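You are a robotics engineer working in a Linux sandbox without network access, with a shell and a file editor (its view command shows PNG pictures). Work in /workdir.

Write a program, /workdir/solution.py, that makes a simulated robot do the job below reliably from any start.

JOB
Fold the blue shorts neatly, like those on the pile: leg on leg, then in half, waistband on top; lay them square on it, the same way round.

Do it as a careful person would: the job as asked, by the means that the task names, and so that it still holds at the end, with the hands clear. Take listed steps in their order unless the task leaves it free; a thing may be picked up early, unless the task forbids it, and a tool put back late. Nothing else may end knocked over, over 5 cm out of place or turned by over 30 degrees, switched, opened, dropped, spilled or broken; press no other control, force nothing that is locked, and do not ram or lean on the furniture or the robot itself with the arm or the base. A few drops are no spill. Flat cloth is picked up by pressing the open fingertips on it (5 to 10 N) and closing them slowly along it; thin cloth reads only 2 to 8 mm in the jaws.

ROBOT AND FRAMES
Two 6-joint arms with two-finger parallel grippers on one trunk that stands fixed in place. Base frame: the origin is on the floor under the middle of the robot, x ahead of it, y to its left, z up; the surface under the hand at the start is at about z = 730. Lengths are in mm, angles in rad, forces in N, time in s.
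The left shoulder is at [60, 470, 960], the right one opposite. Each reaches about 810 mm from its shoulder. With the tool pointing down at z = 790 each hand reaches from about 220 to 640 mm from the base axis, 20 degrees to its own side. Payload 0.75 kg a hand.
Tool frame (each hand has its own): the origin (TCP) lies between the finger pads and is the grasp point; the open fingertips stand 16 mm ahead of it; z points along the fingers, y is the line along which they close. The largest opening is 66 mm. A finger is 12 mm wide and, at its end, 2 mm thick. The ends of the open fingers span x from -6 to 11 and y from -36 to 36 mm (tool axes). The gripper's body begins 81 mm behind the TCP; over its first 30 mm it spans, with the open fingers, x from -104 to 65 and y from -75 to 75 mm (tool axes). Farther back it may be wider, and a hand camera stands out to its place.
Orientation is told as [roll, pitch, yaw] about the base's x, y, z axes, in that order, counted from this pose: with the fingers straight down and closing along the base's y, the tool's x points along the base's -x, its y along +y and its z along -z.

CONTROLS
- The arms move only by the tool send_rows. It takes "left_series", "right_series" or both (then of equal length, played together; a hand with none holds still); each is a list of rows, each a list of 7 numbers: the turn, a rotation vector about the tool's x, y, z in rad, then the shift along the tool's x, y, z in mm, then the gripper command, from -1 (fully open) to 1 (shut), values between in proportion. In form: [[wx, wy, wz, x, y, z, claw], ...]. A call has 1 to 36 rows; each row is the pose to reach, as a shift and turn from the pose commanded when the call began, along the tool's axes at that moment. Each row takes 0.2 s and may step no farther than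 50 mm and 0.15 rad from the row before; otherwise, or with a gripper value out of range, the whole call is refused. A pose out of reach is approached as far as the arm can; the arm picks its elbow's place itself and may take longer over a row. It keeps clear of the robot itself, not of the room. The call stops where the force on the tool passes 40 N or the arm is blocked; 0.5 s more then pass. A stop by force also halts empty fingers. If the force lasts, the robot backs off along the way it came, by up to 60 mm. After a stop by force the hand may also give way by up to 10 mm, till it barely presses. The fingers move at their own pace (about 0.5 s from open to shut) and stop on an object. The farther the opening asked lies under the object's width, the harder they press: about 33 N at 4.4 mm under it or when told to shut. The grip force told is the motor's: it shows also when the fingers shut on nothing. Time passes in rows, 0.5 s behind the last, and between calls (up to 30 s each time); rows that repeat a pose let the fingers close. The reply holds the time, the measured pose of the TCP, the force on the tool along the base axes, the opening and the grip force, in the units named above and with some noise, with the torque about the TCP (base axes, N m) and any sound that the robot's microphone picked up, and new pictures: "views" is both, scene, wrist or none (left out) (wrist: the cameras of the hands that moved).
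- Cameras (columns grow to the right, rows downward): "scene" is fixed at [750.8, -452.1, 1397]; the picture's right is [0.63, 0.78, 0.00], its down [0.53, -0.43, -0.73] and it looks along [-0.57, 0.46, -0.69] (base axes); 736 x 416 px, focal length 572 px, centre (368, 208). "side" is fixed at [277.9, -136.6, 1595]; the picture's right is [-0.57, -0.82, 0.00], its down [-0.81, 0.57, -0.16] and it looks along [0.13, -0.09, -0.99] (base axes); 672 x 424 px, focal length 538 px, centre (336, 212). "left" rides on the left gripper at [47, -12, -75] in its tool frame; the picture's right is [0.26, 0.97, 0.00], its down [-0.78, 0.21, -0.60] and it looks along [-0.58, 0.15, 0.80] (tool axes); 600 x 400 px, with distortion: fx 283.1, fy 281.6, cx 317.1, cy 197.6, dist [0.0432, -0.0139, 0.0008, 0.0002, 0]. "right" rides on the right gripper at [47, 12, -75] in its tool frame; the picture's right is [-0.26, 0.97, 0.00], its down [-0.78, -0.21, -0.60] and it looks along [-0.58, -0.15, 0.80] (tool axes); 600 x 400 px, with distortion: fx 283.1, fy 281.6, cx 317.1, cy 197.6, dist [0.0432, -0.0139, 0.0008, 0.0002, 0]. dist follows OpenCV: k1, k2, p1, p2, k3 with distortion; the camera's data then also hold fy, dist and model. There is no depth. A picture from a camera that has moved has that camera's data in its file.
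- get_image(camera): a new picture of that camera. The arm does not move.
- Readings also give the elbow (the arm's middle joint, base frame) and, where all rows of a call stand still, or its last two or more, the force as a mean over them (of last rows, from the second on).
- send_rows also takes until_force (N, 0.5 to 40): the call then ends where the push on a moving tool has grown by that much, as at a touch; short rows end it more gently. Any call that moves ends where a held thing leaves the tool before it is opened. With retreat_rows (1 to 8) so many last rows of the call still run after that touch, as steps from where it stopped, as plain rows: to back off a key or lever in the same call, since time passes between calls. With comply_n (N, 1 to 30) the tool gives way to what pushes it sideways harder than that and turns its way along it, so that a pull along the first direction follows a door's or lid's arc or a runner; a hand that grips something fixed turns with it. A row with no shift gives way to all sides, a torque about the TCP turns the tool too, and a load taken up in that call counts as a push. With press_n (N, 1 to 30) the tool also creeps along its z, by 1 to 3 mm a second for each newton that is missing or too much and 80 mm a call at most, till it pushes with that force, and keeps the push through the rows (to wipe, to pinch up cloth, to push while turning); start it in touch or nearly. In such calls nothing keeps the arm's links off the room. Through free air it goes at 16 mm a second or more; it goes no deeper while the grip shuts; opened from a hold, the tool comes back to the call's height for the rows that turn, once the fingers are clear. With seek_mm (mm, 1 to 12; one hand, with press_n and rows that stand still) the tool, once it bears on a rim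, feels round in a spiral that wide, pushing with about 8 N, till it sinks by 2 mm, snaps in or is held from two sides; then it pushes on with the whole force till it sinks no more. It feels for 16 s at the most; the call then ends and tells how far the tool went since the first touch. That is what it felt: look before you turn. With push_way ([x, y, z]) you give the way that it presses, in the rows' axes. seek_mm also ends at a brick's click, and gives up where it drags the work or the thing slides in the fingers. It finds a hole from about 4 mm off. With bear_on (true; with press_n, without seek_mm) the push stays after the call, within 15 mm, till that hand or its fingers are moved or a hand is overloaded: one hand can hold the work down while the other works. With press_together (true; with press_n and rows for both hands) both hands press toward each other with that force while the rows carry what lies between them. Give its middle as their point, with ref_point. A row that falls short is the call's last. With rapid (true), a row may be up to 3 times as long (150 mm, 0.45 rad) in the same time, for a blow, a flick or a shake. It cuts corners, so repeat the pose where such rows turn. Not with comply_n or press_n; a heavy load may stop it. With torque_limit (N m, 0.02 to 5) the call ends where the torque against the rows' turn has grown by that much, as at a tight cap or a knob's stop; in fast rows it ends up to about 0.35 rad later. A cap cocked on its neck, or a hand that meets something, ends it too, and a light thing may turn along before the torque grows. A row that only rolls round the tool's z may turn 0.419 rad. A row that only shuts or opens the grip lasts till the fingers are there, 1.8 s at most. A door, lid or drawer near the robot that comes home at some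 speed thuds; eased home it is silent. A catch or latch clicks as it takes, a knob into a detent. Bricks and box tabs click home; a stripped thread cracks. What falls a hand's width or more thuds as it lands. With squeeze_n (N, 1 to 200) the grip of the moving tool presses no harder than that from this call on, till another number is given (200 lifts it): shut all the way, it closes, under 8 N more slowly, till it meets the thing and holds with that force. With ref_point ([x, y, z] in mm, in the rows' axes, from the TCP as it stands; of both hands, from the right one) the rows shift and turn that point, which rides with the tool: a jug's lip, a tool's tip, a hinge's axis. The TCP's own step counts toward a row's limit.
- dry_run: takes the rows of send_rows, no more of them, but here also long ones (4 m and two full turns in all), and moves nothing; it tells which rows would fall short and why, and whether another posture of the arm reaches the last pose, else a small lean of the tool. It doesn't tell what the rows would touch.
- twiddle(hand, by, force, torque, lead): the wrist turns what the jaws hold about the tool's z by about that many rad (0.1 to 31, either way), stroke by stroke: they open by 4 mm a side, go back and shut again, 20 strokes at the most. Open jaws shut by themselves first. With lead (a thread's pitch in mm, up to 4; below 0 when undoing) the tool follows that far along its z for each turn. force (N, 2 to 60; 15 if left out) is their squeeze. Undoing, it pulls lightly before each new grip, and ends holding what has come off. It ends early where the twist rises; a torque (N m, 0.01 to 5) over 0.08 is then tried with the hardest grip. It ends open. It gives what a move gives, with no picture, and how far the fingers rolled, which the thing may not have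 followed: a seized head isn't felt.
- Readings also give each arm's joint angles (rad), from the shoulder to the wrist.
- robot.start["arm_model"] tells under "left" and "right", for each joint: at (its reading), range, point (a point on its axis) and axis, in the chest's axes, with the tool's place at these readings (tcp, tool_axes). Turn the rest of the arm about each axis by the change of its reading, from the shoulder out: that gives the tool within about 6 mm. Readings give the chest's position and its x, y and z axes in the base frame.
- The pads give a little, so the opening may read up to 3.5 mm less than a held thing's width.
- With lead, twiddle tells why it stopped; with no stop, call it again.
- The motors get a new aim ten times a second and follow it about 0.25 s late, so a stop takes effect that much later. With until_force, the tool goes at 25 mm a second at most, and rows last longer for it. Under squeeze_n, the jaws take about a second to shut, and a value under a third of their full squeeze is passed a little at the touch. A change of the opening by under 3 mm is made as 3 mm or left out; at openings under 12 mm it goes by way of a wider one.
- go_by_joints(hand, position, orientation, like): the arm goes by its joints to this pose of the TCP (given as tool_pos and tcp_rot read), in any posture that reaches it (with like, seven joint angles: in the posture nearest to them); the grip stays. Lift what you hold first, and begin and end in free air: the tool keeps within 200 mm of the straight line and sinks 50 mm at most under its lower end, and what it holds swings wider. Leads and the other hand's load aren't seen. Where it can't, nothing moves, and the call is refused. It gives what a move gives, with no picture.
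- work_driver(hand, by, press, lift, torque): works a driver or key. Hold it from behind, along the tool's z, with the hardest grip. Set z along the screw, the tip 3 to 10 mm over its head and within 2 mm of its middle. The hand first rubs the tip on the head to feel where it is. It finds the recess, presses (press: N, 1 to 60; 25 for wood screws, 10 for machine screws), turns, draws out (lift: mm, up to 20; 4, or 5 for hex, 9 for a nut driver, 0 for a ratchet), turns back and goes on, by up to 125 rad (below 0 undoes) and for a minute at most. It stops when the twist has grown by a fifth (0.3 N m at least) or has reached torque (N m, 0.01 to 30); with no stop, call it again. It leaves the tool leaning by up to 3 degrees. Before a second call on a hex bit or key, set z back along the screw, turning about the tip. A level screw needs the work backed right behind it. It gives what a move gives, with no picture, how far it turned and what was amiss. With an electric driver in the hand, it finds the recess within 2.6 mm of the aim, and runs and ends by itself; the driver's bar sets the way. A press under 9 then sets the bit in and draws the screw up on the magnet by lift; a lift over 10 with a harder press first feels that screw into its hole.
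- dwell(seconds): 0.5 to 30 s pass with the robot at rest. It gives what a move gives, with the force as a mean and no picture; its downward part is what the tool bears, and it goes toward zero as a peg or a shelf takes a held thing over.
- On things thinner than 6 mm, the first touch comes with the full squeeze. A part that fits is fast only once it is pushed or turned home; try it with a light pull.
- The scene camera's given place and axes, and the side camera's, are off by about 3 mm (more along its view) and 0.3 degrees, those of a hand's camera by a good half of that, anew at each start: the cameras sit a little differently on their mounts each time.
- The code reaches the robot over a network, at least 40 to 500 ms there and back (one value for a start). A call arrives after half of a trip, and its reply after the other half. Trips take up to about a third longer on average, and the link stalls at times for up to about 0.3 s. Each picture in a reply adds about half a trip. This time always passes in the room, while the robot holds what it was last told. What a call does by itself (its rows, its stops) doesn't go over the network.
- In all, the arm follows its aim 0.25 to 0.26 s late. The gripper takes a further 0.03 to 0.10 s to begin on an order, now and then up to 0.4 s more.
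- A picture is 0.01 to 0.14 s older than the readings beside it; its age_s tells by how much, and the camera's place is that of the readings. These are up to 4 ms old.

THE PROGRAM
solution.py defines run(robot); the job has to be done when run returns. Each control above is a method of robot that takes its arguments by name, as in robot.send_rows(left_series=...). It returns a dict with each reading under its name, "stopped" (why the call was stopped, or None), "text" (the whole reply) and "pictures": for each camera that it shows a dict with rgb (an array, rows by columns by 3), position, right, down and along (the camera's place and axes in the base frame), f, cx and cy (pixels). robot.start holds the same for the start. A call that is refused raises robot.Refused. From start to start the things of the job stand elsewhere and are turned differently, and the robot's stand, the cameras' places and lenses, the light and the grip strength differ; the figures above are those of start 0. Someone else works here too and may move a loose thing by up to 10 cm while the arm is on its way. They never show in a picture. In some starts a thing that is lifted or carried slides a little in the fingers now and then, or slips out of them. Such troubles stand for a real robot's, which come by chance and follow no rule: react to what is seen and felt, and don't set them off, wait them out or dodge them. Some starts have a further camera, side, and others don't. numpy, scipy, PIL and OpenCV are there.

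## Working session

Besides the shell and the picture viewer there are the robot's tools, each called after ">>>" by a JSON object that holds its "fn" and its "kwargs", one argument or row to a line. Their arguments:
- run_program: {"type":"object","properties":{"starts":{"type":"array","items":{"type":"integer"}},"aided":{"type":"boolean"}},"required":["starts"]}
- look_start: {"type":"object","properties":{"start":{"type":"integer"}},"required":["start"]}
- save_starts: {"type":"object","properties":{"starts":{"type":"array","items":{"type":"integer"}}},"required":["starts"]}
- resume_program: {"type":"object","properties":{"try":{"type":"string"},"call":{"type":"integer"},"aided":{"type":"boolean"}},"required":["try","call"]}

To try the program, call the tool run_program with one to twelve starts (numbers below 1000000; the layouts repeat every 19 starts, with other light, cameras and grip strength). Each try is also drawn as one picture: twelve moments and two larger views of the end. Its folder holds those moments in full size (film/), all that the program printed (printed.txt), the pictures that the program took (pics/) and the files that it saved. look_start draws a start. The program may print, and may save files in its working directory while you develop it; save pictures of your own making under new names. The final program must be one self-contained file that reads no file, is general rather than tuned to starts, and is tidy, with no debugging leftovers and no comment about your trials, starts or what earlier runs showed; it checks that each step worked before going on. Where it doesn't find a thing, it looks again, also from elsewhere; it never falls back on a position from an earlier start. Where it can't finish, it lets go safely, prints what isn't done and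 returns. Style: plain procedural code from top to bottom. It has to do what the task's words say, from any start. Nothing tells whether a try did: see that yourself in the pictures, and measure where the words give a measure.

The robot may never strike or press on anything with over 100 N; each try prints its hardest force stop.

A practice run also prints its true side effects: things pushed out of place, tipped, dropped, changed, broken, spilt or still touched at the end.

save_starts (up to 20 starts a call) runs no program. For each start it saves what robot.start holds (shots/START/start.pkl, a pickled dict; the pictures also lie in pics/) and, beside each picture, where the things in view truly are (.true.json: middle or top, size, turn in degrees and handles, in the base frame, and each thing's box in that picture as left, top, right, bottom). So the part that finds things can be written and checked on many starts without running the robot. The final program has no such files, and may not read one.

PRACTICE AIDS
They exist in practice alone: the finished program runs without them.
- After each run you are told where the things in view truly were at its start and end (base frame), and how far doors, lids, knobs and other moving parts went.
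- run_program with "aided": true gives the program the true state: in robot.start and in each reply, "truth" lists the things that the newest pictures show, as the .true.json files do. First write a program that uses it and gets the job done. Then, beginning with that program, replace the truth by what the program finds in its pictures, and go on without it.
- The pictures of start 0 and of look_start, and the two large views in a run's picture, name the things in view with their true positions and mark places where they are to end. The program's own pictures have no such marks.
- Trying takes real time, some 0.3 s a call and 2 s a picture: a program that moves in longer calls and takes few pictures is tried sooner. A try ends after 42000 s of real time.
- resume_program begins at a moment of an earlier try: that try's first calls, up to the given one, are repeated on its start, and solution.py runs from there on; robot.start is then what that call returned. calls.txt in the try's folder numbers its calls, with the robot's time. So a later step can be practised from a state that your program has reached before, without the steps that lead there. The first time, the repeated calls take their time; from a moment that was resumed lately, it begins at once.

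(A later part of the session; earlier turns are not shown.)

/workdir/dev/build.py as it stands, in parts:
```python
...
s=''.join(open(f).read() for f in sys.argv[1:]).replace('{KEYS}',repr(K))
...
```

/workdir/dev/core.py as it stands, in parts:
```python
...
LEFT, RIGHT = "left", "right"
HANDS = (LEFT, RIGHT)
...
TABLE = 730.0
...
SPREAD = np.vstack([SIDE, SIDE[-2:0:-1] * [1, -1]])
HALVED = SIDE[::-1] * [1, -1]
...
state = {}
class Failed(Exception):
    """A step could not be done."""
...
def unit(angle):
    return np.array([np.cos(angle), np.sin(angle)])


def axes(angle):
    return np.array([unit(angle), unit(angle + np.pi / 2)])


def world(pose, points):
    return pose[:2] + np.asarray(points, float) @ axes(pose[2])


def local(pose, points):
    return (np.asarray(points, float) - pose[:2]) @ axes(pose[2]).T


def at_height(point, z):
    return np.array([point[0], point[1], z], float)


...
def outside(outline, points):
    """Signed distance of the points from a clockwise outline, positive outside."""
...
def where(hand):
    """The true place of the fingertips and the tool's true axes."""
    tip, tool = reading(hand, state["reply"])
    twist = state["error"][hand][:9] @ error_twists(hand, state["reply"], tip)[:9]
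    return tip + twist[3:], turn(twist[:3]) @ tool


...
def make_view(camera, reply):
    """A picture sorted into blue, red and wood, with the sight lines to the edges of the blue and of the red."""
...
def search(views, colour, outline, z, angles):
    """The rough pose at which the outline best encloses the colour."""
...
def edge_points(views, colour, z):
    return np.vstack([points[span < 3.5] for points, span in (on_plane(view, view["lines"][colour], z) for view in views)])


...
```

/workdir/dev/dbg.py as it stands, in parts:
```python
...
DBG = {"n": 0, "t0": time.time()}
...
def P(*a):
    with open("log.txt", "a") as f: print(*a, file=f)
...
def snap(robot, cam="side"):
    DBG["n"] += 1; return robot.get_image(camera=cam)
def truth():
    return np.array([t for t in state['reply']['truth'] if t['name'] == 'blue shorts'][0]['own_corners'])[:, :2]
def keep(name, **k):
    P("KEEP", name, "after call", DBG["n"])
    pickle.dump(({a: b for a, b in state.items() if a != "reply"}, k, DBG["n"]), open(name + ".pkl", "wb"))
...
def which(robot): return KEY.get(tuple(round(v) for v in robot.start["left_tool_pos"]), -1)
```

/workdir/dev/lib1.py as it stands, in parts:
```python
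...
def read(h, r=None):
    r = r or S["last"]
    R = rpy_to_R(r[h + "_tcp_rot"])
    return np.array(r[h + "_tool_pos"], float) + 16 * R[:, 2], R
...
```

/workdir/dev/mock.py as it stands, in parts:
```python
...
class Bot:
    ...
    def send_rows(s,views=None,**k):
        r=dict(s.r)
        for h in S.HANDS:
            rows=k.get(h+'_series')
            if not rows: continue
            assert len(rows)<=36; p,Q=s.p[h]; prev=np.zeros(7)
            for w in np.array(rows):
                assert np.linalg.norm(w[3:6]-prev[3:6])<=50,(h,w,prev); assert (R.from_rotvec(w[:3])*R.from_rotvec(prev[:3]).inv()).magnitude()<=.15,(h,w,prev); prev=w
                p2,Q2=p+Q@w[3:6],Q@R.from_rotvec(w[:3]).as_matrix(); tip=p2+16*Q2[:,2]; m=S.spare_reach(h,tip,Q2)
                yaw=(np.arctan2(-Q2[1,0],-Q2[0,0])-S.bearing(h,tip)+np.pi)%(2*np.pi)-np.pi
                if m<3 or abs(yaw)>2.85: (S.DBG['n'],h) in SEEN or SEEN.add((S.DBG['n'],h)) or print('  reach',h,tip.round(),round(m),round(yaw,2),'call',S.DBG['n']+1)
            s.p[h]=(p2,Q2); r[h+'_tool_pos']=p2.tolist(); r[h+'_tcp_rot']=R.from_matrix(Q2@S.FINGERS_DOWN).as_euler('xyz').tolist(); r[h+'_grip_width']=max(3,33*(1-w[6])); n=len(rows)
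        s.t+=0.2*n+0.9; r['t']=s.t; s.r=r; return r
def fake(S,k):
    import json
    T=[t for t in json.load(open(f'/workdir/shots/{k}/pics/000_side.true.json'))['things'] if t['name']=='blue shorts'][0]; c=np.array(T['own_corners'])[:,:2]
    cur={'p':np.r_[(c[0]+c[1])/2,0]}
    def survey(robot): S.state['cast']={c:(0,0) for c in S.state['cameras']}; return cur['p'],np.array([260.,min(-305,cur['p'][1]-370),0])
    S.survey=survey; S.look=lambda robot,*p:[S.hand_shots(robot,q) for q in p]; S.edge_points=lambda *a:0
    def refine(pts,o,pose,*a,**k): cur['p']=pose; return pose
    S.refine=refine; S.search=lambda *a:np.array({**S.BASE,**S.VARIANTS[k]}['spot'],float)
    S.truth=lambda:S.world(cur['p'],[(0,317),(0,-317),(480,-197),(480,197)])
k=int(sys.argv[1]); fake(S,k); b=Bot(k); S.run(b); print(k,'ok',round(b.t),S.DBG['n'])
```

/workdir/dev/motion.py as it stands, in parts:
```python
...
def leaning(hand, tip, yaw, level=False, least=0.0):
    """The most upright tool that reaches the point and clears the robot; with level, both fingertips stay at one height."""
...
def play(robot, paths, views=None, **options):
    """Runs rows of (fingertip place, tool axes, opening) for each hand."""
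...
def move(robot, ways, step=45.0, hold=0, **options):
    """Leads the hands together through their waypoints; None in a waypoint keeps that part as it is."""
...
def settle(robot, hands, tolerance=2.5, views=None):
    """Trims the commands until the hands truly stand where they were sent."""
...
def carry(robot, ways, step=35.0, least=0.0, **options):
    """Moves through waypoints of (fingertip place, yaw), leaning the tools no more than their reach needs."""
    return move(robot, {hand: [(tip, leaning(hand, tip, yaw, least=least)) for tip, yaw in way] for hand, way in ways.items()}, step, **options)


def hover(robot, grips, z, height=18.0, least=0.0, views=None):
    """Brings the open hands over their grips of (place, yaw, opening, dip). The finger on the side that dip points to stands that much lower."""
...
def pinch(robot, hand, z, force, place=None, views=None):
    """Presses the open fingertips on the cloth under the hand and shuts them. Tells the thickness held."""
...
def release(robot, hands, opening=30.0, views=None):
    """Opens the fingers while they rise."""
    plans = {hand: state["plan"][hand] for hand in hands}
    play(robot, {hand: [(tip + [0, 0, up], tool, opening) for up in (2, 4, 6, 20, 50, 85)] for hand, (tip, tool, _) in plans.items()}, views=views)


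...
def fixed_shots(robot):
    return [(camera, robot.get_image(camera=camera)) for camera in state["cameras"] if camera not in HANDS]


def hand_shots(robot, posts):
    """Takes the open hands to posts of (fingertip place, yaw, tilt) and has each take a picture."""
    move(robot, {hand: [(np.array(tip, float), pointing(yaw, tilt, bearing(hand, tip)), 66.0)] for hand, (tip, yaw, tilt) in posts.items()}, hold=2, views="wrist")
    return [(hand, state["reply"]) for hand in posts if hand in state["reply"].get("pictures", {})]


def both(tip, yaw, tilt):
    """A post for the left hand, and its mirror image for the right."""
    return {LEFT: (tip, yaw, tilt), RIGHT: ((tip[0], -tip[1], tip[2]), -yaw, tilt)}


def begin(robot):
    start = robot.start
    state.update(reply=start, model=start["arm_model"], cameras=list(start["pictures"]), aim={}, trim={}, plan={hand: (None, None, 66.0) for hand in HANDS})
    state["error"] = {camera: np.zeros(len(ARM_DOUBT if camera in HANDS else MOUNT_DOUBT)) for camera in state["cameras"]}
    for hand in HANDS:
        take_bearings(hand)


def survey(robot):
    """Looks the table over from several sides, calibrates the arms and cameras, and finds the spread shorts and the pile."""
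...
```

View /workdir/pics/s.png

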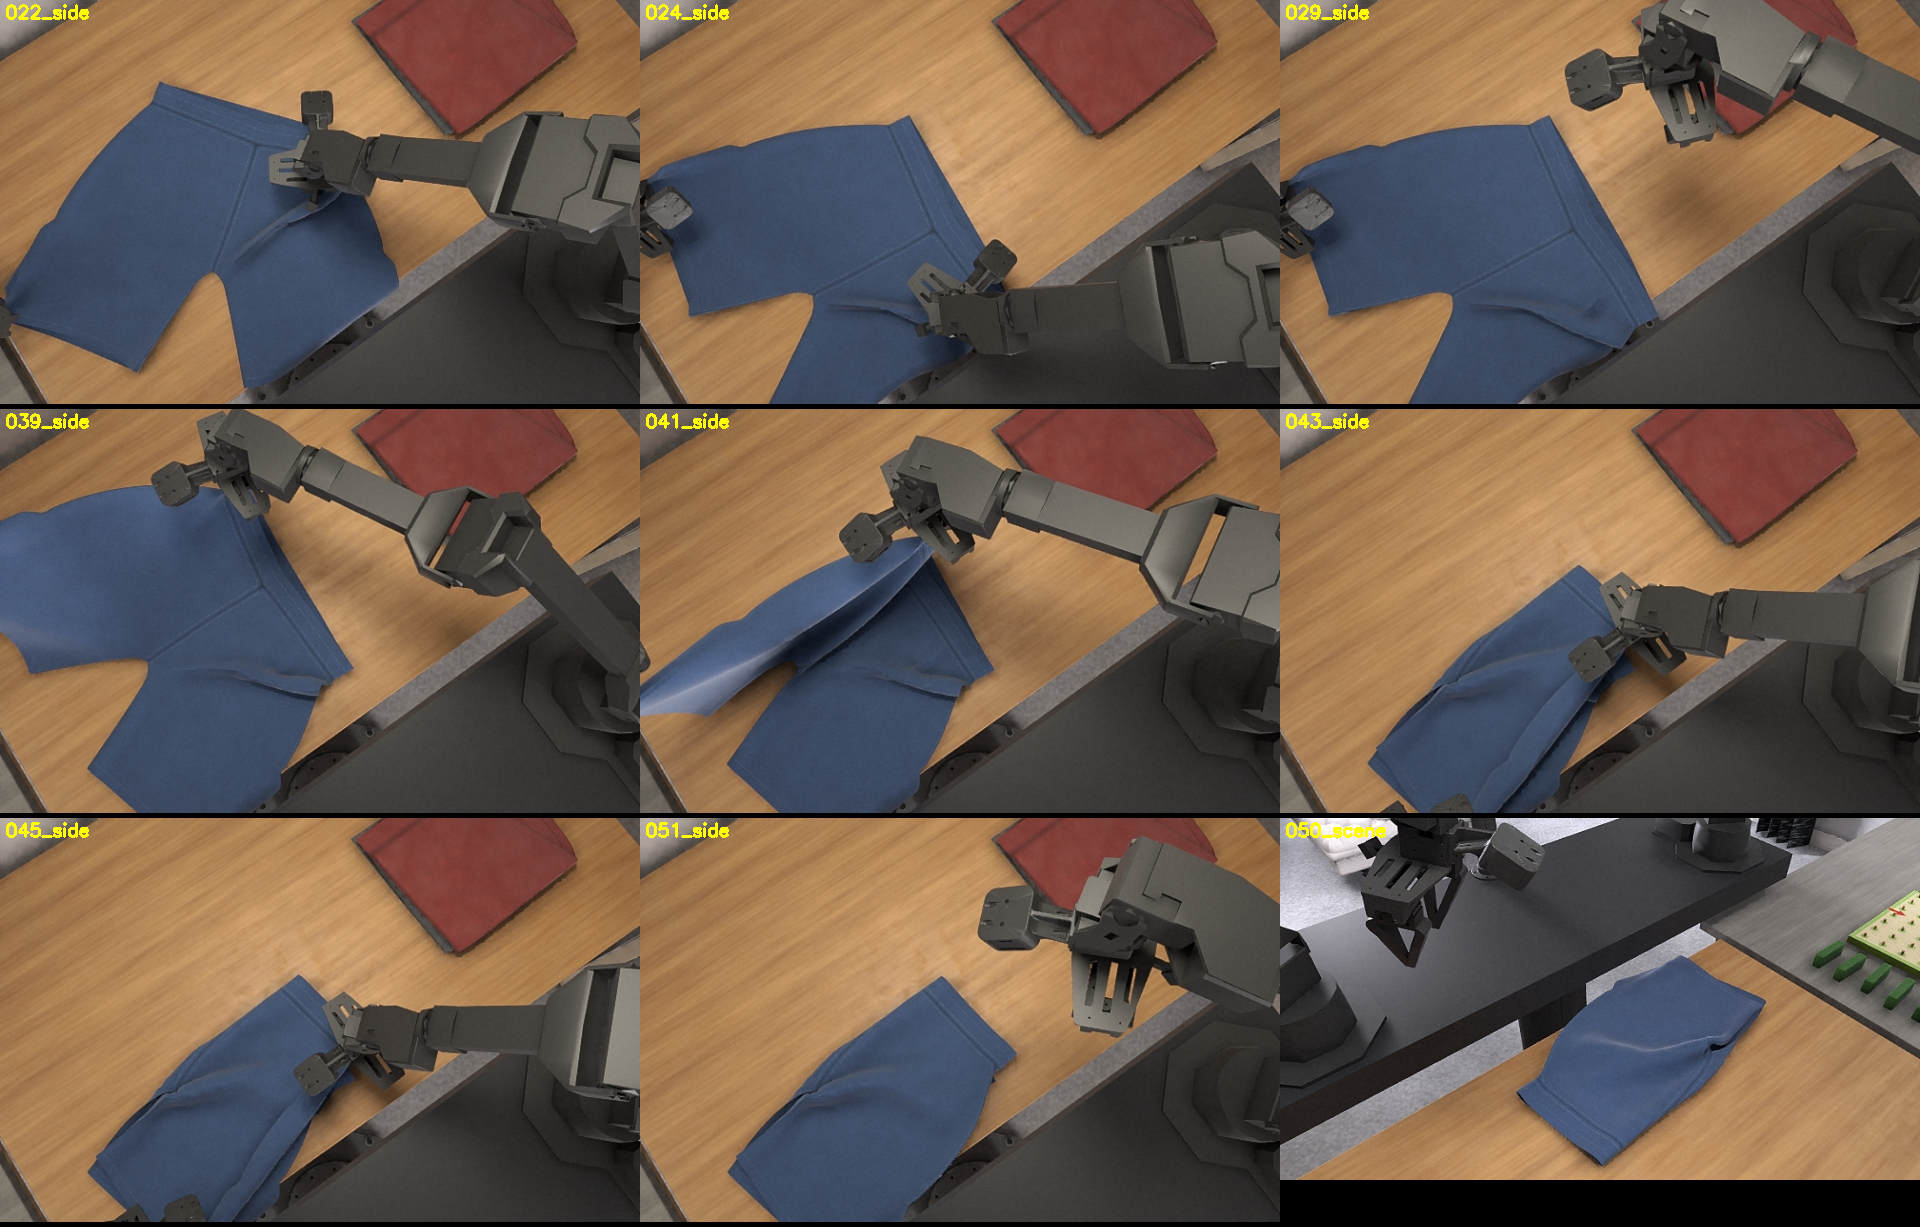

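```bash
cd /workdir; cat dev/build.py; cat > dev/fem.py <<'EOF'
import numpy as np, sys, scipy.sparse as sp, scipy.sparse.linalg as sl, cv2
exec(open('/workdir/dev/core.py').read())
from scipy.spatial import Delaunay, cKDTree
def mesh(outline,h=14):
    pts=[]
    for a,b in zip(outline,np.roll(outline,-1,0)):
        k=max(1,int(round(np.linalg.norm(b-a)/h))); pts+=[a+(b-a)*i/k for i in range(k)]
    g=np.array([(u+(j%2)*h/2,j*h*.866) for u in np.arange(0,490,h) for j in range(-30,31)])
    g=g[outside(outline,g)<-h*.5]; X=np.vstack([pts,g]); T=Delaunay(X).simplices
    T=T[outside(outline,X[T].mean(1))<-0.5]; return X,T
X,T=mesh(SPREAD); n=len(X)
e1=X[T[:,1]]-X[T[:,0]]; e2=X[T[:,2]]-X[T[:,0]]; A2=e1[:,0]*e2[:,1]-e1[:,1]*e2[:,0]; A=abs(A2)/2
B=np.zeros((len(T),3,6))
for i in range(3):
    j,k=(i+1)%3,(i+2)%3; b=(X[T[:,j],1]-X[T[:,k],1])/A2; c=(X[T[:,k],0]-X[T[:,j],0])/A2
    B[:,0,2*i]=b;B[:,1,2*i+1]=c;B[:,2,2*i]=c;B[:,2,2*i+1]=b
D=np.array([[1,.3,0],[.3,1,0],[0,0,.35]]); Ke=np.einsum('t,tia,ij,tjb->tab',A,B,D,B)
dof=np.stack([2*T,2*T+1],-1).reshape(-1,6); K=sp.coo_matrix((Ke.ravel(),(np.repeat(dof,6,1).ravel(),np.tile(dof,6).ravel()))).tocsc()
solve=sl.factorized(K+1e-9*sp.eye(2*n).tocsc()); m=np.bincount(T.ravel(),np.repeat(A/3,3)); C=X[T].mean(1)
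tr=cKDTree(C); W=tr.sparse_distance_matrix(tr,60,output_type='coo_matrix'); W.data=np.exp(-W.data**2/2/25**2); W=(W@sp.diags(A)).tocsr(); W=sp.diags(1/np.array(W.sum(1))[:,0])@W
def stress(icr,sign,p,q,ten=0):
    r=X-icr; v=sign*np.c_[-r[:,1],r[:,0]]; f=-m[:,None]*v/np.maximum(np.linalg.norm(v,axis=1),5)[:,None]
    ws=[m*np.exp(-((X-s)**2).sum(1)/2/18**2) for s in (p,q)]; ws=[w/w.sum() for w in ws]; p,q=[w@X for w in ws]
    F=f.sum(0); M=((X-p)[:,0]*f[:,1]-(X-p)[:,1]*f[:,0]).sum(); d=q-p; L=np.linalg.norm(d); d=d/L; t=np.array([-d[1],d[0]])
    fq=-M/L*t+d*(max(-F@d,0)+ten); fp=-F-fq
    u=solve((f+ws[0][:,None]*fp+ws[1][:,None]*fq).ravel()); s=W@(np.einsum('tia,ta->ti',B,u[dof])@D)
    return -((s[:,0]+s[:,1])/2-np.hypot((s[:,0]-s[:,1])/2,s[:,2])),s
if __name__=='__main__':
    print(n,m.sum(),m@X/m.sum())
    for icr in [(220,0),(150,-100),(300,-60),(150,100)]:
        icr=np.array(icr,float); res=[]
        S=[np.array((u,v),float) for u in (30,100,170,240,310,380,450) for v in (-270,-200,-130,-60,0,60,130,200,270)]; S=[s for s in S if outside(SPREAD,s[None])[0]<-8]
        for i,p in enumerate(S):
            for q in S[:i]:
                if np.linalg.norm(p-q)<230: continue
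                res.append(min((stress(icr,-1,p,q,t)[0].max(),t,tuple(p),tuple(q)) for t in (0,40000)))
        res.sort(); print('icr',icr)
        for r in res[:14]: print('  ',round(r[0]),r[1],np.array(r[2:]).astype(int).tolist())
        print('   ref',[round(stress(icr,-1,np.array(p,float),np.array(q,float))[0].max()) for p,q in (((28,298),(380,-130)),((28,298),(370,-225)),((90,170),(330,-150)),((200,150),(200,-150)),((240,270),(240,-270)))])
    print('straight push', stress(np.array([240,1e6]),-1,np.array([250,260.]),np.array([250,-260.]))[0].max())
EOF
time python dev/fem.py
```

```text
import sys, pickle
K={tuple(round(v) for v in pickle.load(open(f'/workdir/shots/{i}/start.pkl','rb'))['left_tool_pos']):i for i in range(19)}
s=''.join(open(f).read() for f in sys.argv[1:]).replace('{KEYS}',repr(K))
open('/workdir/solution.py','w').write(s); compile(s,'s','exec')
1544 250463.00000000003 [2.25172751e+02 3.51505361e-15]
icr [220.   0.]
   289 40000 [[240, 200], [170, -270]]
   307 40000 [[240, 200], [100, -270]]
   309 40000 [[240, 200], [30, -270]]
   313 40000 [[310, 200], [100, -200]]
   315 40000 [[310, 200], [170, -270]]
   342 40000 [[310, 200], [100, -270]]
   353 40000 [[380, 200], [170, -200]]
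   356 40000 [[310, 200], [170, -200]]
   357 40000 [[380, 200], [100, -200]]
   366 40000 [[310, 200], [30, -200]]
   369 40000 [[380, 200], [100, -130]]
   375 40000 [[380, 200], [30, -130]]
   379 40000 [[380, 200], [170, -270]]
   381 40000 [[310, 200], [30, -270]]
   ref [1131, 1066, 598, 644, 599]
icr [ 150. -100.]
   304 40000 [[380, 130], [170, -270]]
   351 40000 [[380, 130], [100, -270]]
   363 40000 [[450, 60], [170, -200]]
   375 40000 [[450, 60], [100, -200]]
   376 40000 [[380, 130], [30, -270]]
   385 40000 [[380, 130], [240, -200]]
   387 40000 [[450, 60], [30, -200]]
   393 40000 [[450, 130], [170, -270]]
   393 40000 [[310, 200], [240, -200]]
   395 40000 [[450, 60], [240, -200]]
   395 0 [[450, 60], [170, -270]]
   399 40000 [[380, 130], [170, -200]]
   402 40000 [[450, 60], [100, -270]]
   409 40000 [[450, 60], [30, -270]]
   ref [995, 1113, 609, 746, 936]
icr [300. -60.]
   276 40000 [[310, 200], [170, -270]]
   281 40000 [[310, 200], [30, -200]]
   282 40000 [[310, 200], [100, -270]]
   284 40000 [[310, 200], [100, -200]]
   289 40000 [[310, 200], [30, -270]]
   314 40000 [[310, 200], [170, -200]]
   330 40000 [[310, 200], [30, -130]]
   330 40000 [[380, 200], [100, -130]]
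   337 40000 [[380, 200], [170, -200]]
   341 0 [[310, 200], [100, -130]]
   345 40000 [[380, 200], [30, -60]]
   350 40000 [[380, 200], [100, -200]]
   352 40000 [[380, 200], [30, -130]]
   355 0 [[240, 200], [100, -270]]
   ref [1407, 1361, 775, 686, 663]
icr [150. 100.]
   229 40000 [[240, 270], [100, -270]]
   256 40000 [[170, 270], [170, -270]]
   259 40000 [[240, 270], [170, -270]]
   263 40000 [[170, 200], [170, -270]]
   265 40000 [[170, -270], [100, 200]]
   275 0 [[170, -270], [100, 270]]
   280 0 [[170, 270], [100, -270]]
   281 40000 [[170, 200], [100, -270]]
   307 40000 [[170, 200], [30, -270]]
   323 0 [[240, 270], [30, -270]]
   342 40000 [[100, 200], [100, -270]]
   349 40000 [[170, -270], [100, 130]]
   356 0 [[170, -270], [30, 200]]
   361 0 [[170, 270], [30, -270]]
   ref [652, 854, 614, 594, 538]
straight push 870.3013486972552
real	0m19.276s
user	0m18.281s
sys	0m0.150s
```

```bash
cd /workdir; cat > dev/fem2.py <<'EOF'
exec(open('/workdir/dev/fem.py').read().split("if __name__")[0])
np.set_printoptions(suppress=True,precision=0,linewidth=200)
Ls=[(25,298),(20,250),(100,290),(100,230),(100,170),(170,280),(170,200),(170,140),(240,262),(240,150)]
Rs=[(25,-298),(100,-290),(170,-280),(240,-262),(310,-240),(100,-220),(170,-220),(240,-200),(170,-160),(310,-160),(460,-180)]
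for icr in [(240,0),(150,60),(100,150)]:
  for ten in (0,40000,100000):
    print('icr',icr,'ten',ten, Rs)
    for p in Ls: print(str(p).ljust(12),np.array([stress(np.array(icr,float),-1,np.array(p,float),np.array(q,float),ten)[0].max() for q in Rs]))
for t in (0,40000,100000): print(stress(np.array([240,1e6]),-1,np.array([250,260.]),np.array([250,-260.]),t)[0].max())
def draw(c):
    im=np.zeros((700,540,3),'u1')
    col=cv2.applyColorMap(np.clip(c/800*255,0,255).astype('u1')[None],cv2.COLORMAP_JET)[0]
    for t,k in zip(T,col): cv2.fillPoly(im,[np.c_[X[t,0]+30,350-X[t,1]].astype(np.int32)],k.tolist())
    return im
I=np.array([240.,0]); a=lambda *x:np.array(x,float)
cv2.imwrite('pics/s.png',np.hstack([draw(stress(I,-1,a(28,298),a(380,-130))[0]),draw(stress(I,-1,a(20,250),a(170,-280),100000)[0]),draw(stress(a(240,1e6),-1,a(250,260),a(250,-260),40000)[0])]))
EOF
python dev/fem2.py
```

```text
icr (240, 0) ten 0 [(25, -298), (100, -290), (170, -280), (240, -262), (310, -240), (100, -220), (170, -220), (240, -200), (170, -160), (310, -160), (460, -180)]
(25, 298)    [1237. 1268. 1267. 1244. 1191. 1436. 1398. 1362. 1572. 1314. 1075.]
(20, 250)    [ 689.  708.  731.  785.  805.  817.  867.  922. 1054.  967. 1095.]
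(100, 290)   [ 807.  851.  871.  871.  848.  999.  994.  992. 1164. 1008. 1171.]
(100, 230)   [ 612.  493.  509.  524.  696.  590.  598.  612.  724.  629. 1221.]
(100, 170)   [ 710.  517.  508.  533.  705.  606.  593.  604.  724.  617. 1271.]
(170, 280)   [ 654.  684.  710.  724.  712.  830.  842.  859. 1024.  865. 1274.]
(170, 200)   [ 785.  461.  391.  557.  737.  469.  463.  482.  584.  558. 1382.]
(170, 140)   [1075.  829.  633.  577.  758.  857.  634.  566.  697.  595. 1466.]
(240, 262)   [ 762.  452.  485.  568.  743.  580.  604.  639.  771.  673. 1401.]
(240, 150)   [1096.  856.  684.  615.  804.  832.  659.  543.  654.  635. 1643.]
icr (240, 0) ten 40000 [(25, -298), (100, -290), (170, -280), (240, -262), (310, -240), (100, -220), (170, -220), (240, -200), (170, -160), (310, -160), (460, -180)]
(25, 298)    [1375. 1331. 1256. 1164. 1053. 1488. 1368. 1262. 1521. 1174.  950.]
(20, 250)    [ 926.  975.  988.  974.  925. 1120. 1107. 1086. 1273. 1045.  953.]
(100, 290)   [ 936.  944.  922.  876.  797. 1096. 1046.  994. 1219.  924. 1069.]
(100, 230)   [ 556.  571.  569.  570.  647.  672.  672.  674.  819.  661. 1095.]
(100, 170)   [ 527.  551.  558.  559.  657.  651.  645.  645.  774.  627. 1115.]
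(170, 280)   [ 725.  724.  696.  655.  662.  879.  825.  781. 1006.  724. 1205.]
(170, 200)   [ 403.  397.  405.  511.  683.  490.  487.  486.  607.  552. 1279.]
(170, 140)   [ 600.  501.  481.  530.  703.  567.  567.  578.  700.  584. 1328.]
(240, 262)   [ 451.  464.  456.  516.  696.  601.  579.  559.  751.  548. 1372.]
(240, 150)   [ 644.  564.  505.  559.  750.  581.  508.  480.  539.  619. 1562.]
icr (240, 0) ten 100000 [(25, -298), (100, -290), (170, -280), (240, -262), (310, -240), (100, -220), (170, -220), (240, -200), (170, -160), (310, -160), (460, -180)]
(25, 298)    [1718. 1633. 1509. 1350. 1159. 1773. 1606. 1426. 1744. 1213.  864.]
(20, 250)    [1492. 1453. 1374. 1257. 1106. 1584. 1468. 1333. 1603. 1162.  848.]
(100, 290)   [1285. 1196. 1075.  936.  770. 1346. 1182. 1028. 1338.  851.  978.]
(100, 230)   [ 884.  870.  827.  754.  649.  984.  919.  839. 1054.  730.  977.]
(100, 170)   [742. 744. 721. 675. 625. 837. 797. 742. 912. 664. 966.]
(170, 280)   [ 934.  861.  767.  649.  634. 1014.  882.  756. 1051.  609. 1121.]
(170, 200)   [ 543.  530.  500.  481.  649.  620.  575.  528.  688.  567. 1146.]
(170, 140)   [ 582.  590.  583.  561.  663.  677.  659.  636.  781.  601. 1151.]
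(240, 262)   [ 588.  537.  469.  487.  671.  682.  585.  499.  757.  571. 1339.]
(240, 150)   [ 451.  431.  423.  523.  713.  490.  481.  476.  586.  630. 1453.]
icr (150, 60) ten 0 [(25, -298), (100, -290), (170, -280), (240, -262), (310, -240), (100, -220), (170, -220), (240, -200), (170, -160), (310, -160), (460, -180)]
(25, 298)    [1195. 1091.  962.  823.  677. 1327. 1134.  977. 1369.  843. 1328.]
(20, 250)    [ 668.  603.  528.  460.  621.  749.  635.  541.  838.  546. 1337.]
(100, 290)   [ 779.  702.  606.  501.  627.  902.  762.  646.  980.  549. 1368.]
(100, 230)   [ 451.  402.  346.  470.  634.  530.  446.  432.  598.  561. 1390.]
(100, 170)   [ 608.  448.  371.  478.  642.  559.  462.  445.  611.  578. 1412.]
(170, 280)   [ 627.  556.  463.  471.  636.  755.  620.  519.  848.  557. 1410.]
(170, 200)   [ 439.  346.  345.  484.  650.  415.  338.  443.  479.  581. 1457.]
(170, 140)   [ 815.  672.  557.  497.  664.  727.  570.  463.  614.  605. 1494.]
(240, 262)   [ 409.  360.  333.  479.  645.  533.  434.  428.  639.  565. 1460.]
(240, 150)   [ 653.  583.  528.  506.  677.  594.  523.  467.  536.  613. 1566.]
icr (150, 60) ten 40000 [(25, -298), (100, -290), (170, -280), (240, -262), (310, -240), (100, -220), (170, -220), (240, -200), (170, -160), (310, -160), (460, -180)]
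(25, 298)    [1331. 1152.  950.  737.  593. 1377. 1103.  868. 1317.  659. 1193.]
(20, 250)    [ 852.  797.  697.  568.  594.  992.  845.  702. 1058.  559. 1183.]
(100, 290)   [ 894.  775.  632.  468.  603.  984.  790.  611. 1013.  557. 1263.]
(100, 230)   [ 525.  468.  391.  463.  608.  603.  493.  438.  662.  566. 1261.]
(100, 170)   [ 501.  462.  405.  471.  613.  591.  504.  450.  655.  577. 1253.]
(170, 280)   [ 704.  586.  444.  465.  616.  795.  602.  440.  830.  568. 1340.]
(170, 200)   [ 361.  320.  325.  475.  627.  438.  360.  451.  502.  587. 1354.]
(170, 140)   [ 545.  467.  404.  487.  637.  538.  454.  468.  605.  607. 1357.]
(240, 262)   [ 457.  368.  321.  472.  633.  551.  405.  442.  616.  583. 1434.]
(240, 150)   [ 487.  459.  432.  493.  660.  482.  441.  469.  475.  624. 1488.]
icr (150, 60) ten 100000 [(25, -298), (100, -290), (170, -280), (240, -262), (310, -240), (100, -220), (170, -220), (240, -200), (170, -160), (310, -160), (460, -180)]
(25, 298)    [1642. 1431. 1177.  889.  586. 1633. 1311.  995. 1506.  670. 1044.]
(20, 250)    [1418. 1275. 1083.  851.  597. 1456. 1206.  949. 1388.  676. 1017.]
(100, 290)   [1236. 1027.  796.  545.  599. 1235.  934.  659. 1135.  586. 1135.]
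(100, 230)   [ 846.  753.  620.  481.  600.  903.  732.  551.  901.  591. 1104.]
(100, 170)   [ 711.  656.  572.  487.  602.  774.  659.  538.  795.  598. 1065.]
(170, 280)   [ 910.  729.  531.  485.  616.  931.  673.  462.  881.  602. 1248.]
(170, 200)   [ 526.  458.  373.  493.  622.  571.  456.  475.  588.  615. 1216.]
(170, 140)   [ 569.  527.  470.  501.  628.  635.  552.  489.  688.  629. 1177.]
(240, 262)   [ 593.  451.  329.  492.  636.  635.  429.  475.  629.  622. 1402.]
(240, 150)   [ 424.  404.  377.  507.  654.  462.  402.  499.  519.  653. 1383.]
icr (100, 150) ten 0 [(25, -298), (100, -290), (170, -280), (240, -262), (310, -240), (100, -220), (170, -220), (240, -200), (170, -160), (310, -160), (460, -180)]
(25, 298)    [ 599.  427.  319.  445.  597.  708.  458.  427.  744.  561. 1596.]
(20, 250)    [ 337.  233.  321.  446.  597.  396.  338.  429.  453.  563. 1588.]
(100, 290)   [ 328.  194.  321.  446.  598.  422.  335.  428.  471.  564. 1583.]
(100, 230)   [ 296.  278.  324.  447.  598.  255.  340.  432.  463.  568. 1575.]
(100, 170)   [ 477.  401.  360.  449.  599.  424.  347.  437.  484.  572. 1557.]
(170, 280)   [ 229.  242.  322.  446.  598.  328.  334.  429.  448.  566. 1568.]
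(170, 200)   [ 377.  359.  353.  449.  599.  357.  341.  434.  470.  573. 1552.]
(170, 140)   [ 539.  481.  436.  451.  600.  542.  466.  441.  531.  581. 1539.]
(240, 262)   [ 281.  295.  324.  447.  599.  264.  332.  429.  445.  569. 1551.]
(240, 150)   [ 440.  426.  416.  451.  601.  449.  425.  438.  473.  582. 1515.]
icr (100, 150) ten 40000 [(25, -298), (100, -290), (170, -280), (240, -262), (310, -240), (100, -220), (170, -220), (240, -200), (170, -160), (310, -160), (460, -180)]
(25, 298)    [ 738.  493.  306.  441.  568.  761.  439.  433.  699.  558. 1452.]
(20, 250)    [ 522.  376.  307.  441.  566.  596.  364.  434.  603.  557. 1424.]
(100, 290)   [ 472.  282.  314.  445.  574.  528.  349.  440.  517.  568. 1471.]
(100, 230)   [ 298.  213.  317.  445.  572.  344.  353.  442.  472.  568. 1438.]
(100, 170)   [ 332.  260.  320.  446.  570.  389.  358.  445.  491.  569. 1389.]
(170, 280)   [ 337.  203.  322.  450.  580.  396.  353.  446.  471.  578. 1494.]
(170, 200)   [ 299.  286.  327.  451.  578.  298.  360.  450.  492.  581. 1444.]
(170, 140)   [ 458.  409.  358.  453.  576.  479.  405.  455.  517.  584. 1397.]
(240, 262)   [ 260.  274.  329.  455.  588.  278.  357.  451.  479.  589. 1521.]
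(240, 150)   [ 426.  409.  387.  459.  587.  439.  410.  460.  511.  598. 1435.]
icr (100, 150) ten 100000 [(25, -298), (100, -290), (170, -280), (240, -262), (310, -240), (100, -220), (170, -220), (240, -200), (170, -160), (310, -160), (460, -180)]
(25, 298)    [1206.  903.  587.  464.  556. 1143.  742.  449.  971.  576. 1250.]
(20, 250)    [1096.  866.  601.  462.  552. 1071.  739.  446.  947.  572. 1194.]
(100, 290)   [ 857.  611.  358.  474.  569.  825.  495.  463.  713.  594. 1316.]
(100, 230)   [ 700.  527.  336.  473.  564.  705.  454.  463.  648.  590. 1249.]
(100, 170)   [ 581.  480.  364.  471.  558.  619.  441.  463.  609.  584. 1157.]
(170, 280)   [ 619.  405.  325.  483.  583.  608.  388.  476.  534.  611. 1393.]
(170, 200)   [ 429.  326.  330.  483.  578.  456.  394.  479.  527.  610. 1295.]
(170, 140)   [ 496.  417.  339.  483.  572.  522.  402.  482.  551.  607. 1199.]
(240, 262)   [ 407.  296.  342.  493.  601.  417.  397.  490.  530.  630. 1485.]
(240, 150)   [ 448.  421.  388.  495.  596.  458.  414.  498.  568.  634. 1327.]
870.3013486972552
575.345411853724
466.21912600993085
```

View /workdir/pics/s.png

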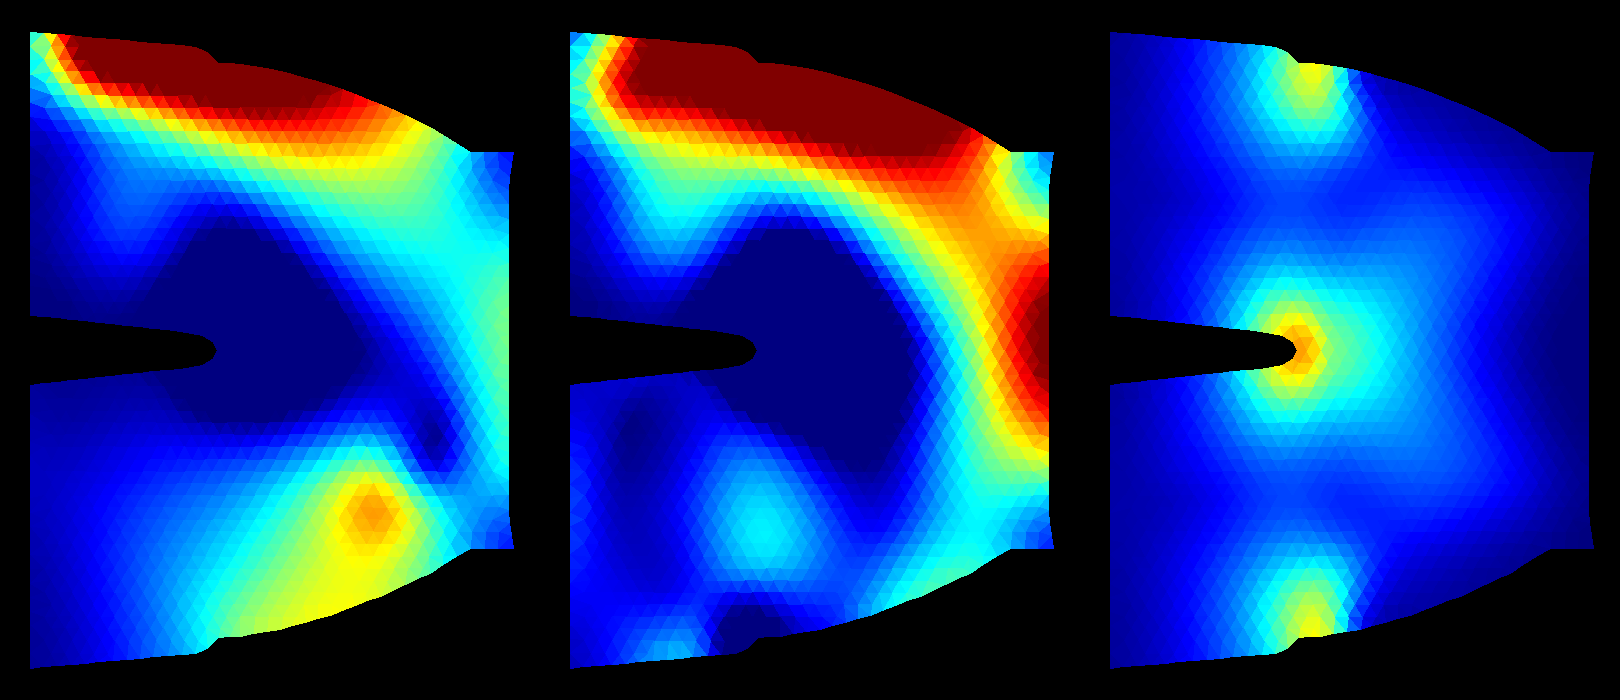

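```bash
cd /workdir; cat > dev/f4.py <<'EOF'


def look(robot, *posts):
    shots = [shot for post in posts for shot in hand_shots(robot, post)]
    return [make_view(*shot) for shot in shots + fixed_shots(robot)]


def centred(x, y, angle):
    return np.r_[np.array([x, y]) - 240 * unit(angle), angle]


def between(first, last, share, bow=0.0):
    middle = world(first, (240, 0)) * (1 - share) + world(last, (240, 0)) * share + [4 * bow * share * (1 - share), 0]
    return centred(*middle, first[2] + share * (last[2] - first[2]))


def edge_grip(pose, spot, outward, yaw, opening=44.0, dip=2.0, beside=9.0):
    """spot lies on the edge; the outer finger lands beside it."""
    way = unit(pose[2] + outward)
    return world(pose, spot) - (opening / 2 - beside) * way, pose[2] + yaw, opening, dip * way


CORNERS = np.array([(0, 317), (0, -317), (480, -197), (480, 197)], float)
def true_pose(use=(0, 2, 3), tag=""):
    c = truth(); use = list(use); a, b = CORNERS[use] - CORNERS[use].mean(0), c[use] - c[use].mean(0)
    angle = np.arctan2((a[:, 0] * b[:, 1] - a[:, 1] * b[:, 0]).sum(), (a * b).sum())
    pose = np.r_[c[use].mean(0) - CORNERS[use].mean(0) @ axes(angle), angle]
    P("POSE", tag, world(pose, (240, 0)), round(np.degrees(angle), 1), "rest", (local(pose, c) - CORNERS).round().tolist())
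    return pose


def bear_down(robot, hands, z, force):
    move(robot, {hand: [(at_height(state["plan"][hand][0], z + 4),)] for hand in hands}, hold=1)
    play(robot, {hand: [state["plan"][hand]] * 4 for hand in hands}, press_n=force)


def resync(hands):
    for hand in hands:
        tip, tool, opening = state["plan"][hand]
        sunk = at_height((0, 0), where(hand)[0][2] - 6 - tip[2])
        state["aim"][hand] = (state["aim"][hand][0] + sunk, state["aim"][hand][1])
        state["plan"][hand] = (tip + sunk, tool, opening)


def turn_flat(robot, shorts, goal, V):
    spots = {LEFT: np.array(V["L"], float), RIGHT: np.array(V["R"], float)}
    yaws = {LEFT: V["yawL"], RIGHT: V["yawR"]}
    grips = {hand: (world(shorts, spots[hand]), shorts[2] + yaws[hand], max(V["open"], 1.0), np.zeros(2)) for hand in HANDS}
    held = []
    if V["pinchL"]:
        grips[LEFT] = edge_grip(shorts, (28, 315), np.pi / 2, 0); spots[LEFT] = np.array([28, 298.0]); yaws[LEFT] = 0.0; held.append(LEFT)
    if V["pinchR"]:
        grips[RIGHT] = (grips[RIGHT][0], grips[RIGHT][1], 36.0, np.zeros(2)); held.append(RIGHT)
    hover(robot, grips, TABLE + 2)
    for hand in held:
        pinch(robot, hand, TABLE + 2, 7)
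    pressing = [hand for hand in HANDS if hand not in held]
    if pressing:
        bear_down(robot, pressing, TABLE + 2, V["force"])
    heights = {hand: state["plan"][hand][0][2] - V["deeper"] if hand in pressing or V["servo"] else TABLE + 10 for hand in HANDS}
    apart = (spots[LEFT] - spots[RIGHT]) / np.linalg.norm(spots[LEFT] - spots[RIGHT]) * V["stretch"] / 2
    for shares in np.split(np.linspace(0, 1, 13)[1:], 2):
        ways = {hand: [] for hand in HANDS}
        for share in shares:
            pose = between(shorts, goal, share, V["bow"])
            for hand, sign in ((LEFT, 1), (RIGHT, -1)):
                tip = at_height(world(pose, spots[hand] + sign * apart * min(1, 3 * share)), heights[hand])
                ways[hand].append((tip, leaning(hand, tip, pose[2] + yaws[hand], hand in pressing and V["open"] > 5)))
        move(robot, ways, 25, hold=1, **({"press_n": V["force"]} if V["servo"] else {})); snap(robot)
    resync(pressing)
    free = [hand for hand in HANDS if hand == RIGHT or hand not in held]
    release(robot, free, max(V["open"], 30.0) if V["pinchR"] else V["open"])
    views = look(robot, {hand: post for hand, post in both((420, 300, 1000), -1.2, 0.0).items() if hand in free})
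    now = true_pose(tag="turned")
    seen = refine(edge_points(views, "blue", TABLE + 3), SPREAD, goal, gates=(60, 30, 12))
    P("seen", seen is not None and (world(seen, (240, 0)), np.degrees(seen[2])))
    if abs(now[2] - goal[2]) > 0.25 or np.linalg.norm(world(now, (240, 0)) - world(goal, (240, 0))) > 50:
        raise Failed("not turned")
    return now


def fold_over(robot, shorts, V):
    yaws = {LEFT: 0.0 if V["pinchL"] else V["cornerL"], RIGHT: np.pi + V["cornerR"]}
    grips = {RIGHT: edge_grip(shorts, (458, 198) if V["cornerR"] == 0 else (472, 192), np.pi / 2 + V["cornerR"], yaws[RIGHT], V["wide"])}
    if not V["pinchL"]:
        grips[LEFT] = edge_grip(shorts, (8, 311), np.pi / 2 + yaws[LEFT], yaws[LEFT], V["wide"])
    hover(robot, grips, TABLE + 2)
    for hand in grips:
        pinch(robot, hand, TABLE + 2, 7, views="wrist")
    if min(state["reply"][hand + "_grip_width"] for hand in HANDS) < 1:
        raise Failed("missed")
    hem, waist = (28 if V["pinchL"] else 18), (458 if V["cornerR"] == 0 else 462)

    def go(pose, *stations, hold=1):
        carry(robot, {LEFT: [(at_height(world(pose, (hem - 3, s[0])), TABLE + s[1]), pose[2] + yaws[LEFT] * s[4]) for s in stations],
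                      RIGHT: [(at_height(world(pose, (waist + 3, s[2])), TABLE + s[3]), pose[2] + np.pi + V["cornerR"] * s[4]) for s in stations]}, 28, hold=hold); snap(robot)

    goal = shorts + [505 - world(shorts, (20, 0))[0], 0, 0]
    go(goal, (200, 175, 122, 105, 0.6), (130, 265, 80, 155, 0.3))
    go(true_pose((1, 2), "bottom"), (0, 285, 0, 170, 0), hold=2)
    go(true_pose((1, 2), "bottom"), (-120, 255, -70, 150, 0), (-230, 150, -138, 95, 0), (-275, 70, -165, 55, 0), hold=2)
    pose = true_pose((1, 2), "bottom")
    go(pose, (-V["land"], 14, 120 - V["land"], 14, 0)); settle(robot, HANDS)
    release(robot, HANDS, 30)
    views = look(robot, both((330, 300, 1050), -0.8, -0.1))
    c = truth(); P("MISMATCH hem", local(pose, c[0]) - local(pose, c[1]), "waist", local(pose, c[3]) - local(pose, c[2]))
    found = search(views, "blue", HALVED, TABLE + 4, pose[2] + np.arange(-0.4, 0.41, 0.04))
    halved = refine(edge_points(views, "blue", TABLE + 4), HALVED, found)
    P("halved", pose * [1, 1, 57.3], halved * [1, 1, 57.3])
    return halved
EOF
cat > dev/e9.py <<'EOF'


BASE = dict(L=(170, 190), R=(250, -160), yawL=0.8, yawR=0.9, open=50.0, force=7, servo=True, deeper=0, stretch=8, bow=40, pinchL=False, pinchR=False,
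            cornerL=0.7, cornerR=-0.7, wide=44.0, land=298, x=425, angle=-93)
A = dict(pinchL=True, R=(300, -150), cornerR=0, angle=-97)
VARIANTS = {0: {}, 4: dict(open=0.0), 3: dict(force=12), 15: dict(servo=False, deeper=4), 1: dict(force=4, wide=54.0), 8: dict(L=(120, 200), R=(330, -150), open=30.0, stretch=0),
            12: dict(A), 5: dict(A, servo=False, deeper=4), 6: dict(A, servo=False, deeper=8, open=0.0), 7: dict(A, pinchR=True, servo=False, yawR=1.57, R=(300, -150)),
            9: dict(A, pinchR=True, servo=False, yawR=2.2, R=(260, -160)), 2: dict(open=0.0, servo=False, deeper=8, wide=54.0)}


def run(robot):
    k = which(robot); V = {**BASE, **VARIANTS[k]}; P(VARIANTS[k]); begin(robot)
    try:
        shorts, pile = survey(robot)
        turned = turn_flat(robot, shorts, centred(V["x"], 10, np.radians(V["angle"])), V)
        keep("turned", turned=turned, pile=pile)
        halved = fold_over(robot, turned, V)
        keep("halved", halved=halved, pile=pile)
    except Failed as why:
        P("FAILED", why)
EOF
python - <<'EOF'
s=open('/workdir/dev/mock.py').read()
s=s[:s.index("    S.survey=survey")]+'''    S.survey=survey; S.look=lambda robot,*p:[S.hand_shots(robot,q) for q in p]; S.edge_points=lambda *a:0
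    def refine(pts,o,pose,*a,**k): return pose
    S.refine=refine; S.search=lambda *a:cur['p']
    b0=S.between
    def between(*a,**k): cur['p']=b0(*a,**k); return cur['p']
    S.between=between; t0=S.true_pose
    def true_pose(use=(0,2,3),tag=''):
        if tag=='bottom': cur['p']=cur['p']+[505-S.world(cur['p'],(20,0))[0],0,0]
        return t0(use,tag)
    S.true_pose=true_pose
    S.truth=lambda:S.world(cur['p'],[(0,317),(0,-317),(480,-197),(480,197)])
k=int(sys.argv[1]); fake(S,k); b=Bot(k); S.run(b); print(k,'ok',round(b.t),S.DBG['n'],[l for l in open('log.txt') if 'FAILED' in l])
'''
open('/workdir/dev/mock.py','w').write(s)
EOF
python dev/build.py dev/core.py dev/motion.py dev/dbg.py dev/f4.py dev/e9.py; sed -i "s/r\[h+'_grip_width'\]=max(3/r[h+'_grip_width']=max(3/" dev/mock.py; for k in 0 4 3 15 1 8 12 5 6 7 9 2; do python dev/mock.py $k 2>&1 | tail -6; done
```

```text
  reach left [728. 231. 772.] -1 -0.53 call 10
  reach left [737. 218. 742.] -21 -0.52 call 14
  reach left [737. 218. 742.] -21 -0.52 call 15
  reach left [737. 218. 742.] -21 -0.52 call 16
  reach left [733. 219. 766.] -8 -0.6 call 17
0 ok 47 26 []
  reach left [728. 231. 772.] -1 -0.53 call 10
  reach left [737. 218. 742.] -21 -0.52 call 14
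  reach left [737. 218. 742.] -21 -0.52 call 15
  reach left [737. 218. 742.] -21 -0.52 call 16
  reach left [733. 219. 766.] -8 -0.6 call 17
4 ok 47 26 []
  reach left [728. 231. 772.] -1 -0.53 call 10
  reach left [737. 218. 742.] -21 -0.52 call 14
  reach left [737. 218. 742.] -21 -0.52 call 15
  reach left [737. 218. 742.] -21 -0.52 call 16
  reach left [733. 219. 766.] -8 -0.6 call 17
3 ok 47 26 []
  reach left [728. 231. 772.] -1 -0.53 call 10
  reach left [737. 218. 742.] -21 -0.52 call 14
  reach left [737. 218. 742.] -21 -0.52 call 15
  reach left [737. 218. 742.] -21 -0.52 call 16
  reach left [733. 219. 766.] -8 -0.6 call 17
15 ok 47 26 []
  reach left [724. 228. 772.] 3 -0.54 call 10
  reach left [733. 215. 742.] -18 -0.52 call 14
  reach left [733. 215. 742.] -18 -0.52 call 15
  reach left [733. 215. 742.] -18 -0.52 call 16
  reach left [729. 216. 766.] -4 -0.6 call 17
1 ok 47 26 []
  reach left [728. 231. 772.] -1 -0.53 call 10
  reach left [737. 218. 742.] -21 -0.52 call 14
  reach left [737. 218. 742.] -21 -0.52 call 15
  reach left [737. 218. 742.] -21 -0.52 call 16
  reach left [733. 219. 766.] -8 -0.6 call 17
8 ok 47 26 []
  reach left [750. 186. 736.] -4 -1.43 call 9
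12 ok 48 26 []
  reach left [750. 186. 746.] 1 -1.43 call 9
5 ok 49 26 []
  reach left [750. 186. 746.] 1 -1.43 call 9
6 ok 48 26 []
  reach left [750. 186. 746.] 1 -1.43 call 10
7 ok 49 27 []
  reach left [750. 185. 746.] 1 -1.43 call 10
9 ok 50 27 []
  reach left [724. 228. 772.] 3 -0.54 call 10
  reach left [733. 215. 742.] -18 -0.52 call 14
  reach left [733. 215. 742.] -18 -0.52 call 15
  reach left [733. 215. 742.] -18 -0.52 call 16
  reach left [729. 216. 766.] -4 -0.6 call 17
2 ok 47 26 []
```

```bash
cd /workdir; sed -i 's/land=298, x=425/land=298, x=408/; s/centred(V\["x"\], 10,/centred(V["x"], 45,/' dev/e9.py; python dev/build.py dev/core.py dev/motion.py dev/dbg.py dev/f4.py dev/e9.py; for k in 0 4 3 15 1 8 12 5 6 7 9 2; do python dev/mock.py $k 2>&1 | tail -6; done
```

```text
  reach left [720. 253. 742.] 0 -0.56 call 14
  reach left [720. 253. 742.] 0 -0.56 call 15
  reach left [720. 253. 742.] 0 -0.56 call 16
0 ok 47 26 []
  reach left [720. 253. 742.] 0 -0.56 call 14
  reach left [720. 253. 742.] 0 -0.56 call 15
  reach left [720. 253. 742.] 0 -0.56 call 16
4 ok 47 26 []
  reach left [720. 253. 742.] 0 -0.56 call 14
  reach left [720. 253. 742.] 0 -0.56 call 15
  reach left [720. 253. 742.] 0 -0.56 call 16
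3 ok 47 26 []
  reach left [720. 253. 742.] 0 -0.56 call 14
  reach left [720. 253. 742.] 0 -0.56 call 15
  reach left [720. 253. 742.] 0 -0.56 call 16
15 ok 47 26 []
1 ok 47 26 []
  reach left [720. 253. 742.] 0 -0.56 call 14
  reach left [720. 253. 742.] 0 -0.56 call 15
  reach left [720. 253. 742.] 0 -0.56 call 16
8 ok 47 26 []
12 ok 48 26 []
5 ok 48 26 []
6 ok 48 26 []
7 ok 49 27 []
9 ok 50 27 []
2 ok 47 26 []
```

```bash
cd /workdir; sed -i 's/land=298, x=408/land=298, x=402/; s/cornerL=0.7/cornerL=0.85/' dev/e9.py; python dev/build.py dev/core.py dev/motion.py dev/dbg.py dev/f4.py dev/e9.py; for k in 0 4 3 15 1 8 12 5 6 7 9 2; do python dev/mock.py $k 2>&1 | tail -6; done
```

```text
0 ok 47 26 []
4 ok 46 26 []
3 ok 47 26 []
15 ok 47 26 []
1 ok 47 26 []
8 ok 47 26 []
12 ok 48 26 []
5 ok 48 26 []
6 ok 48 26 []
7 ok 49 27 []
9 ok 50 27 []
2 ok 47 26 []
```

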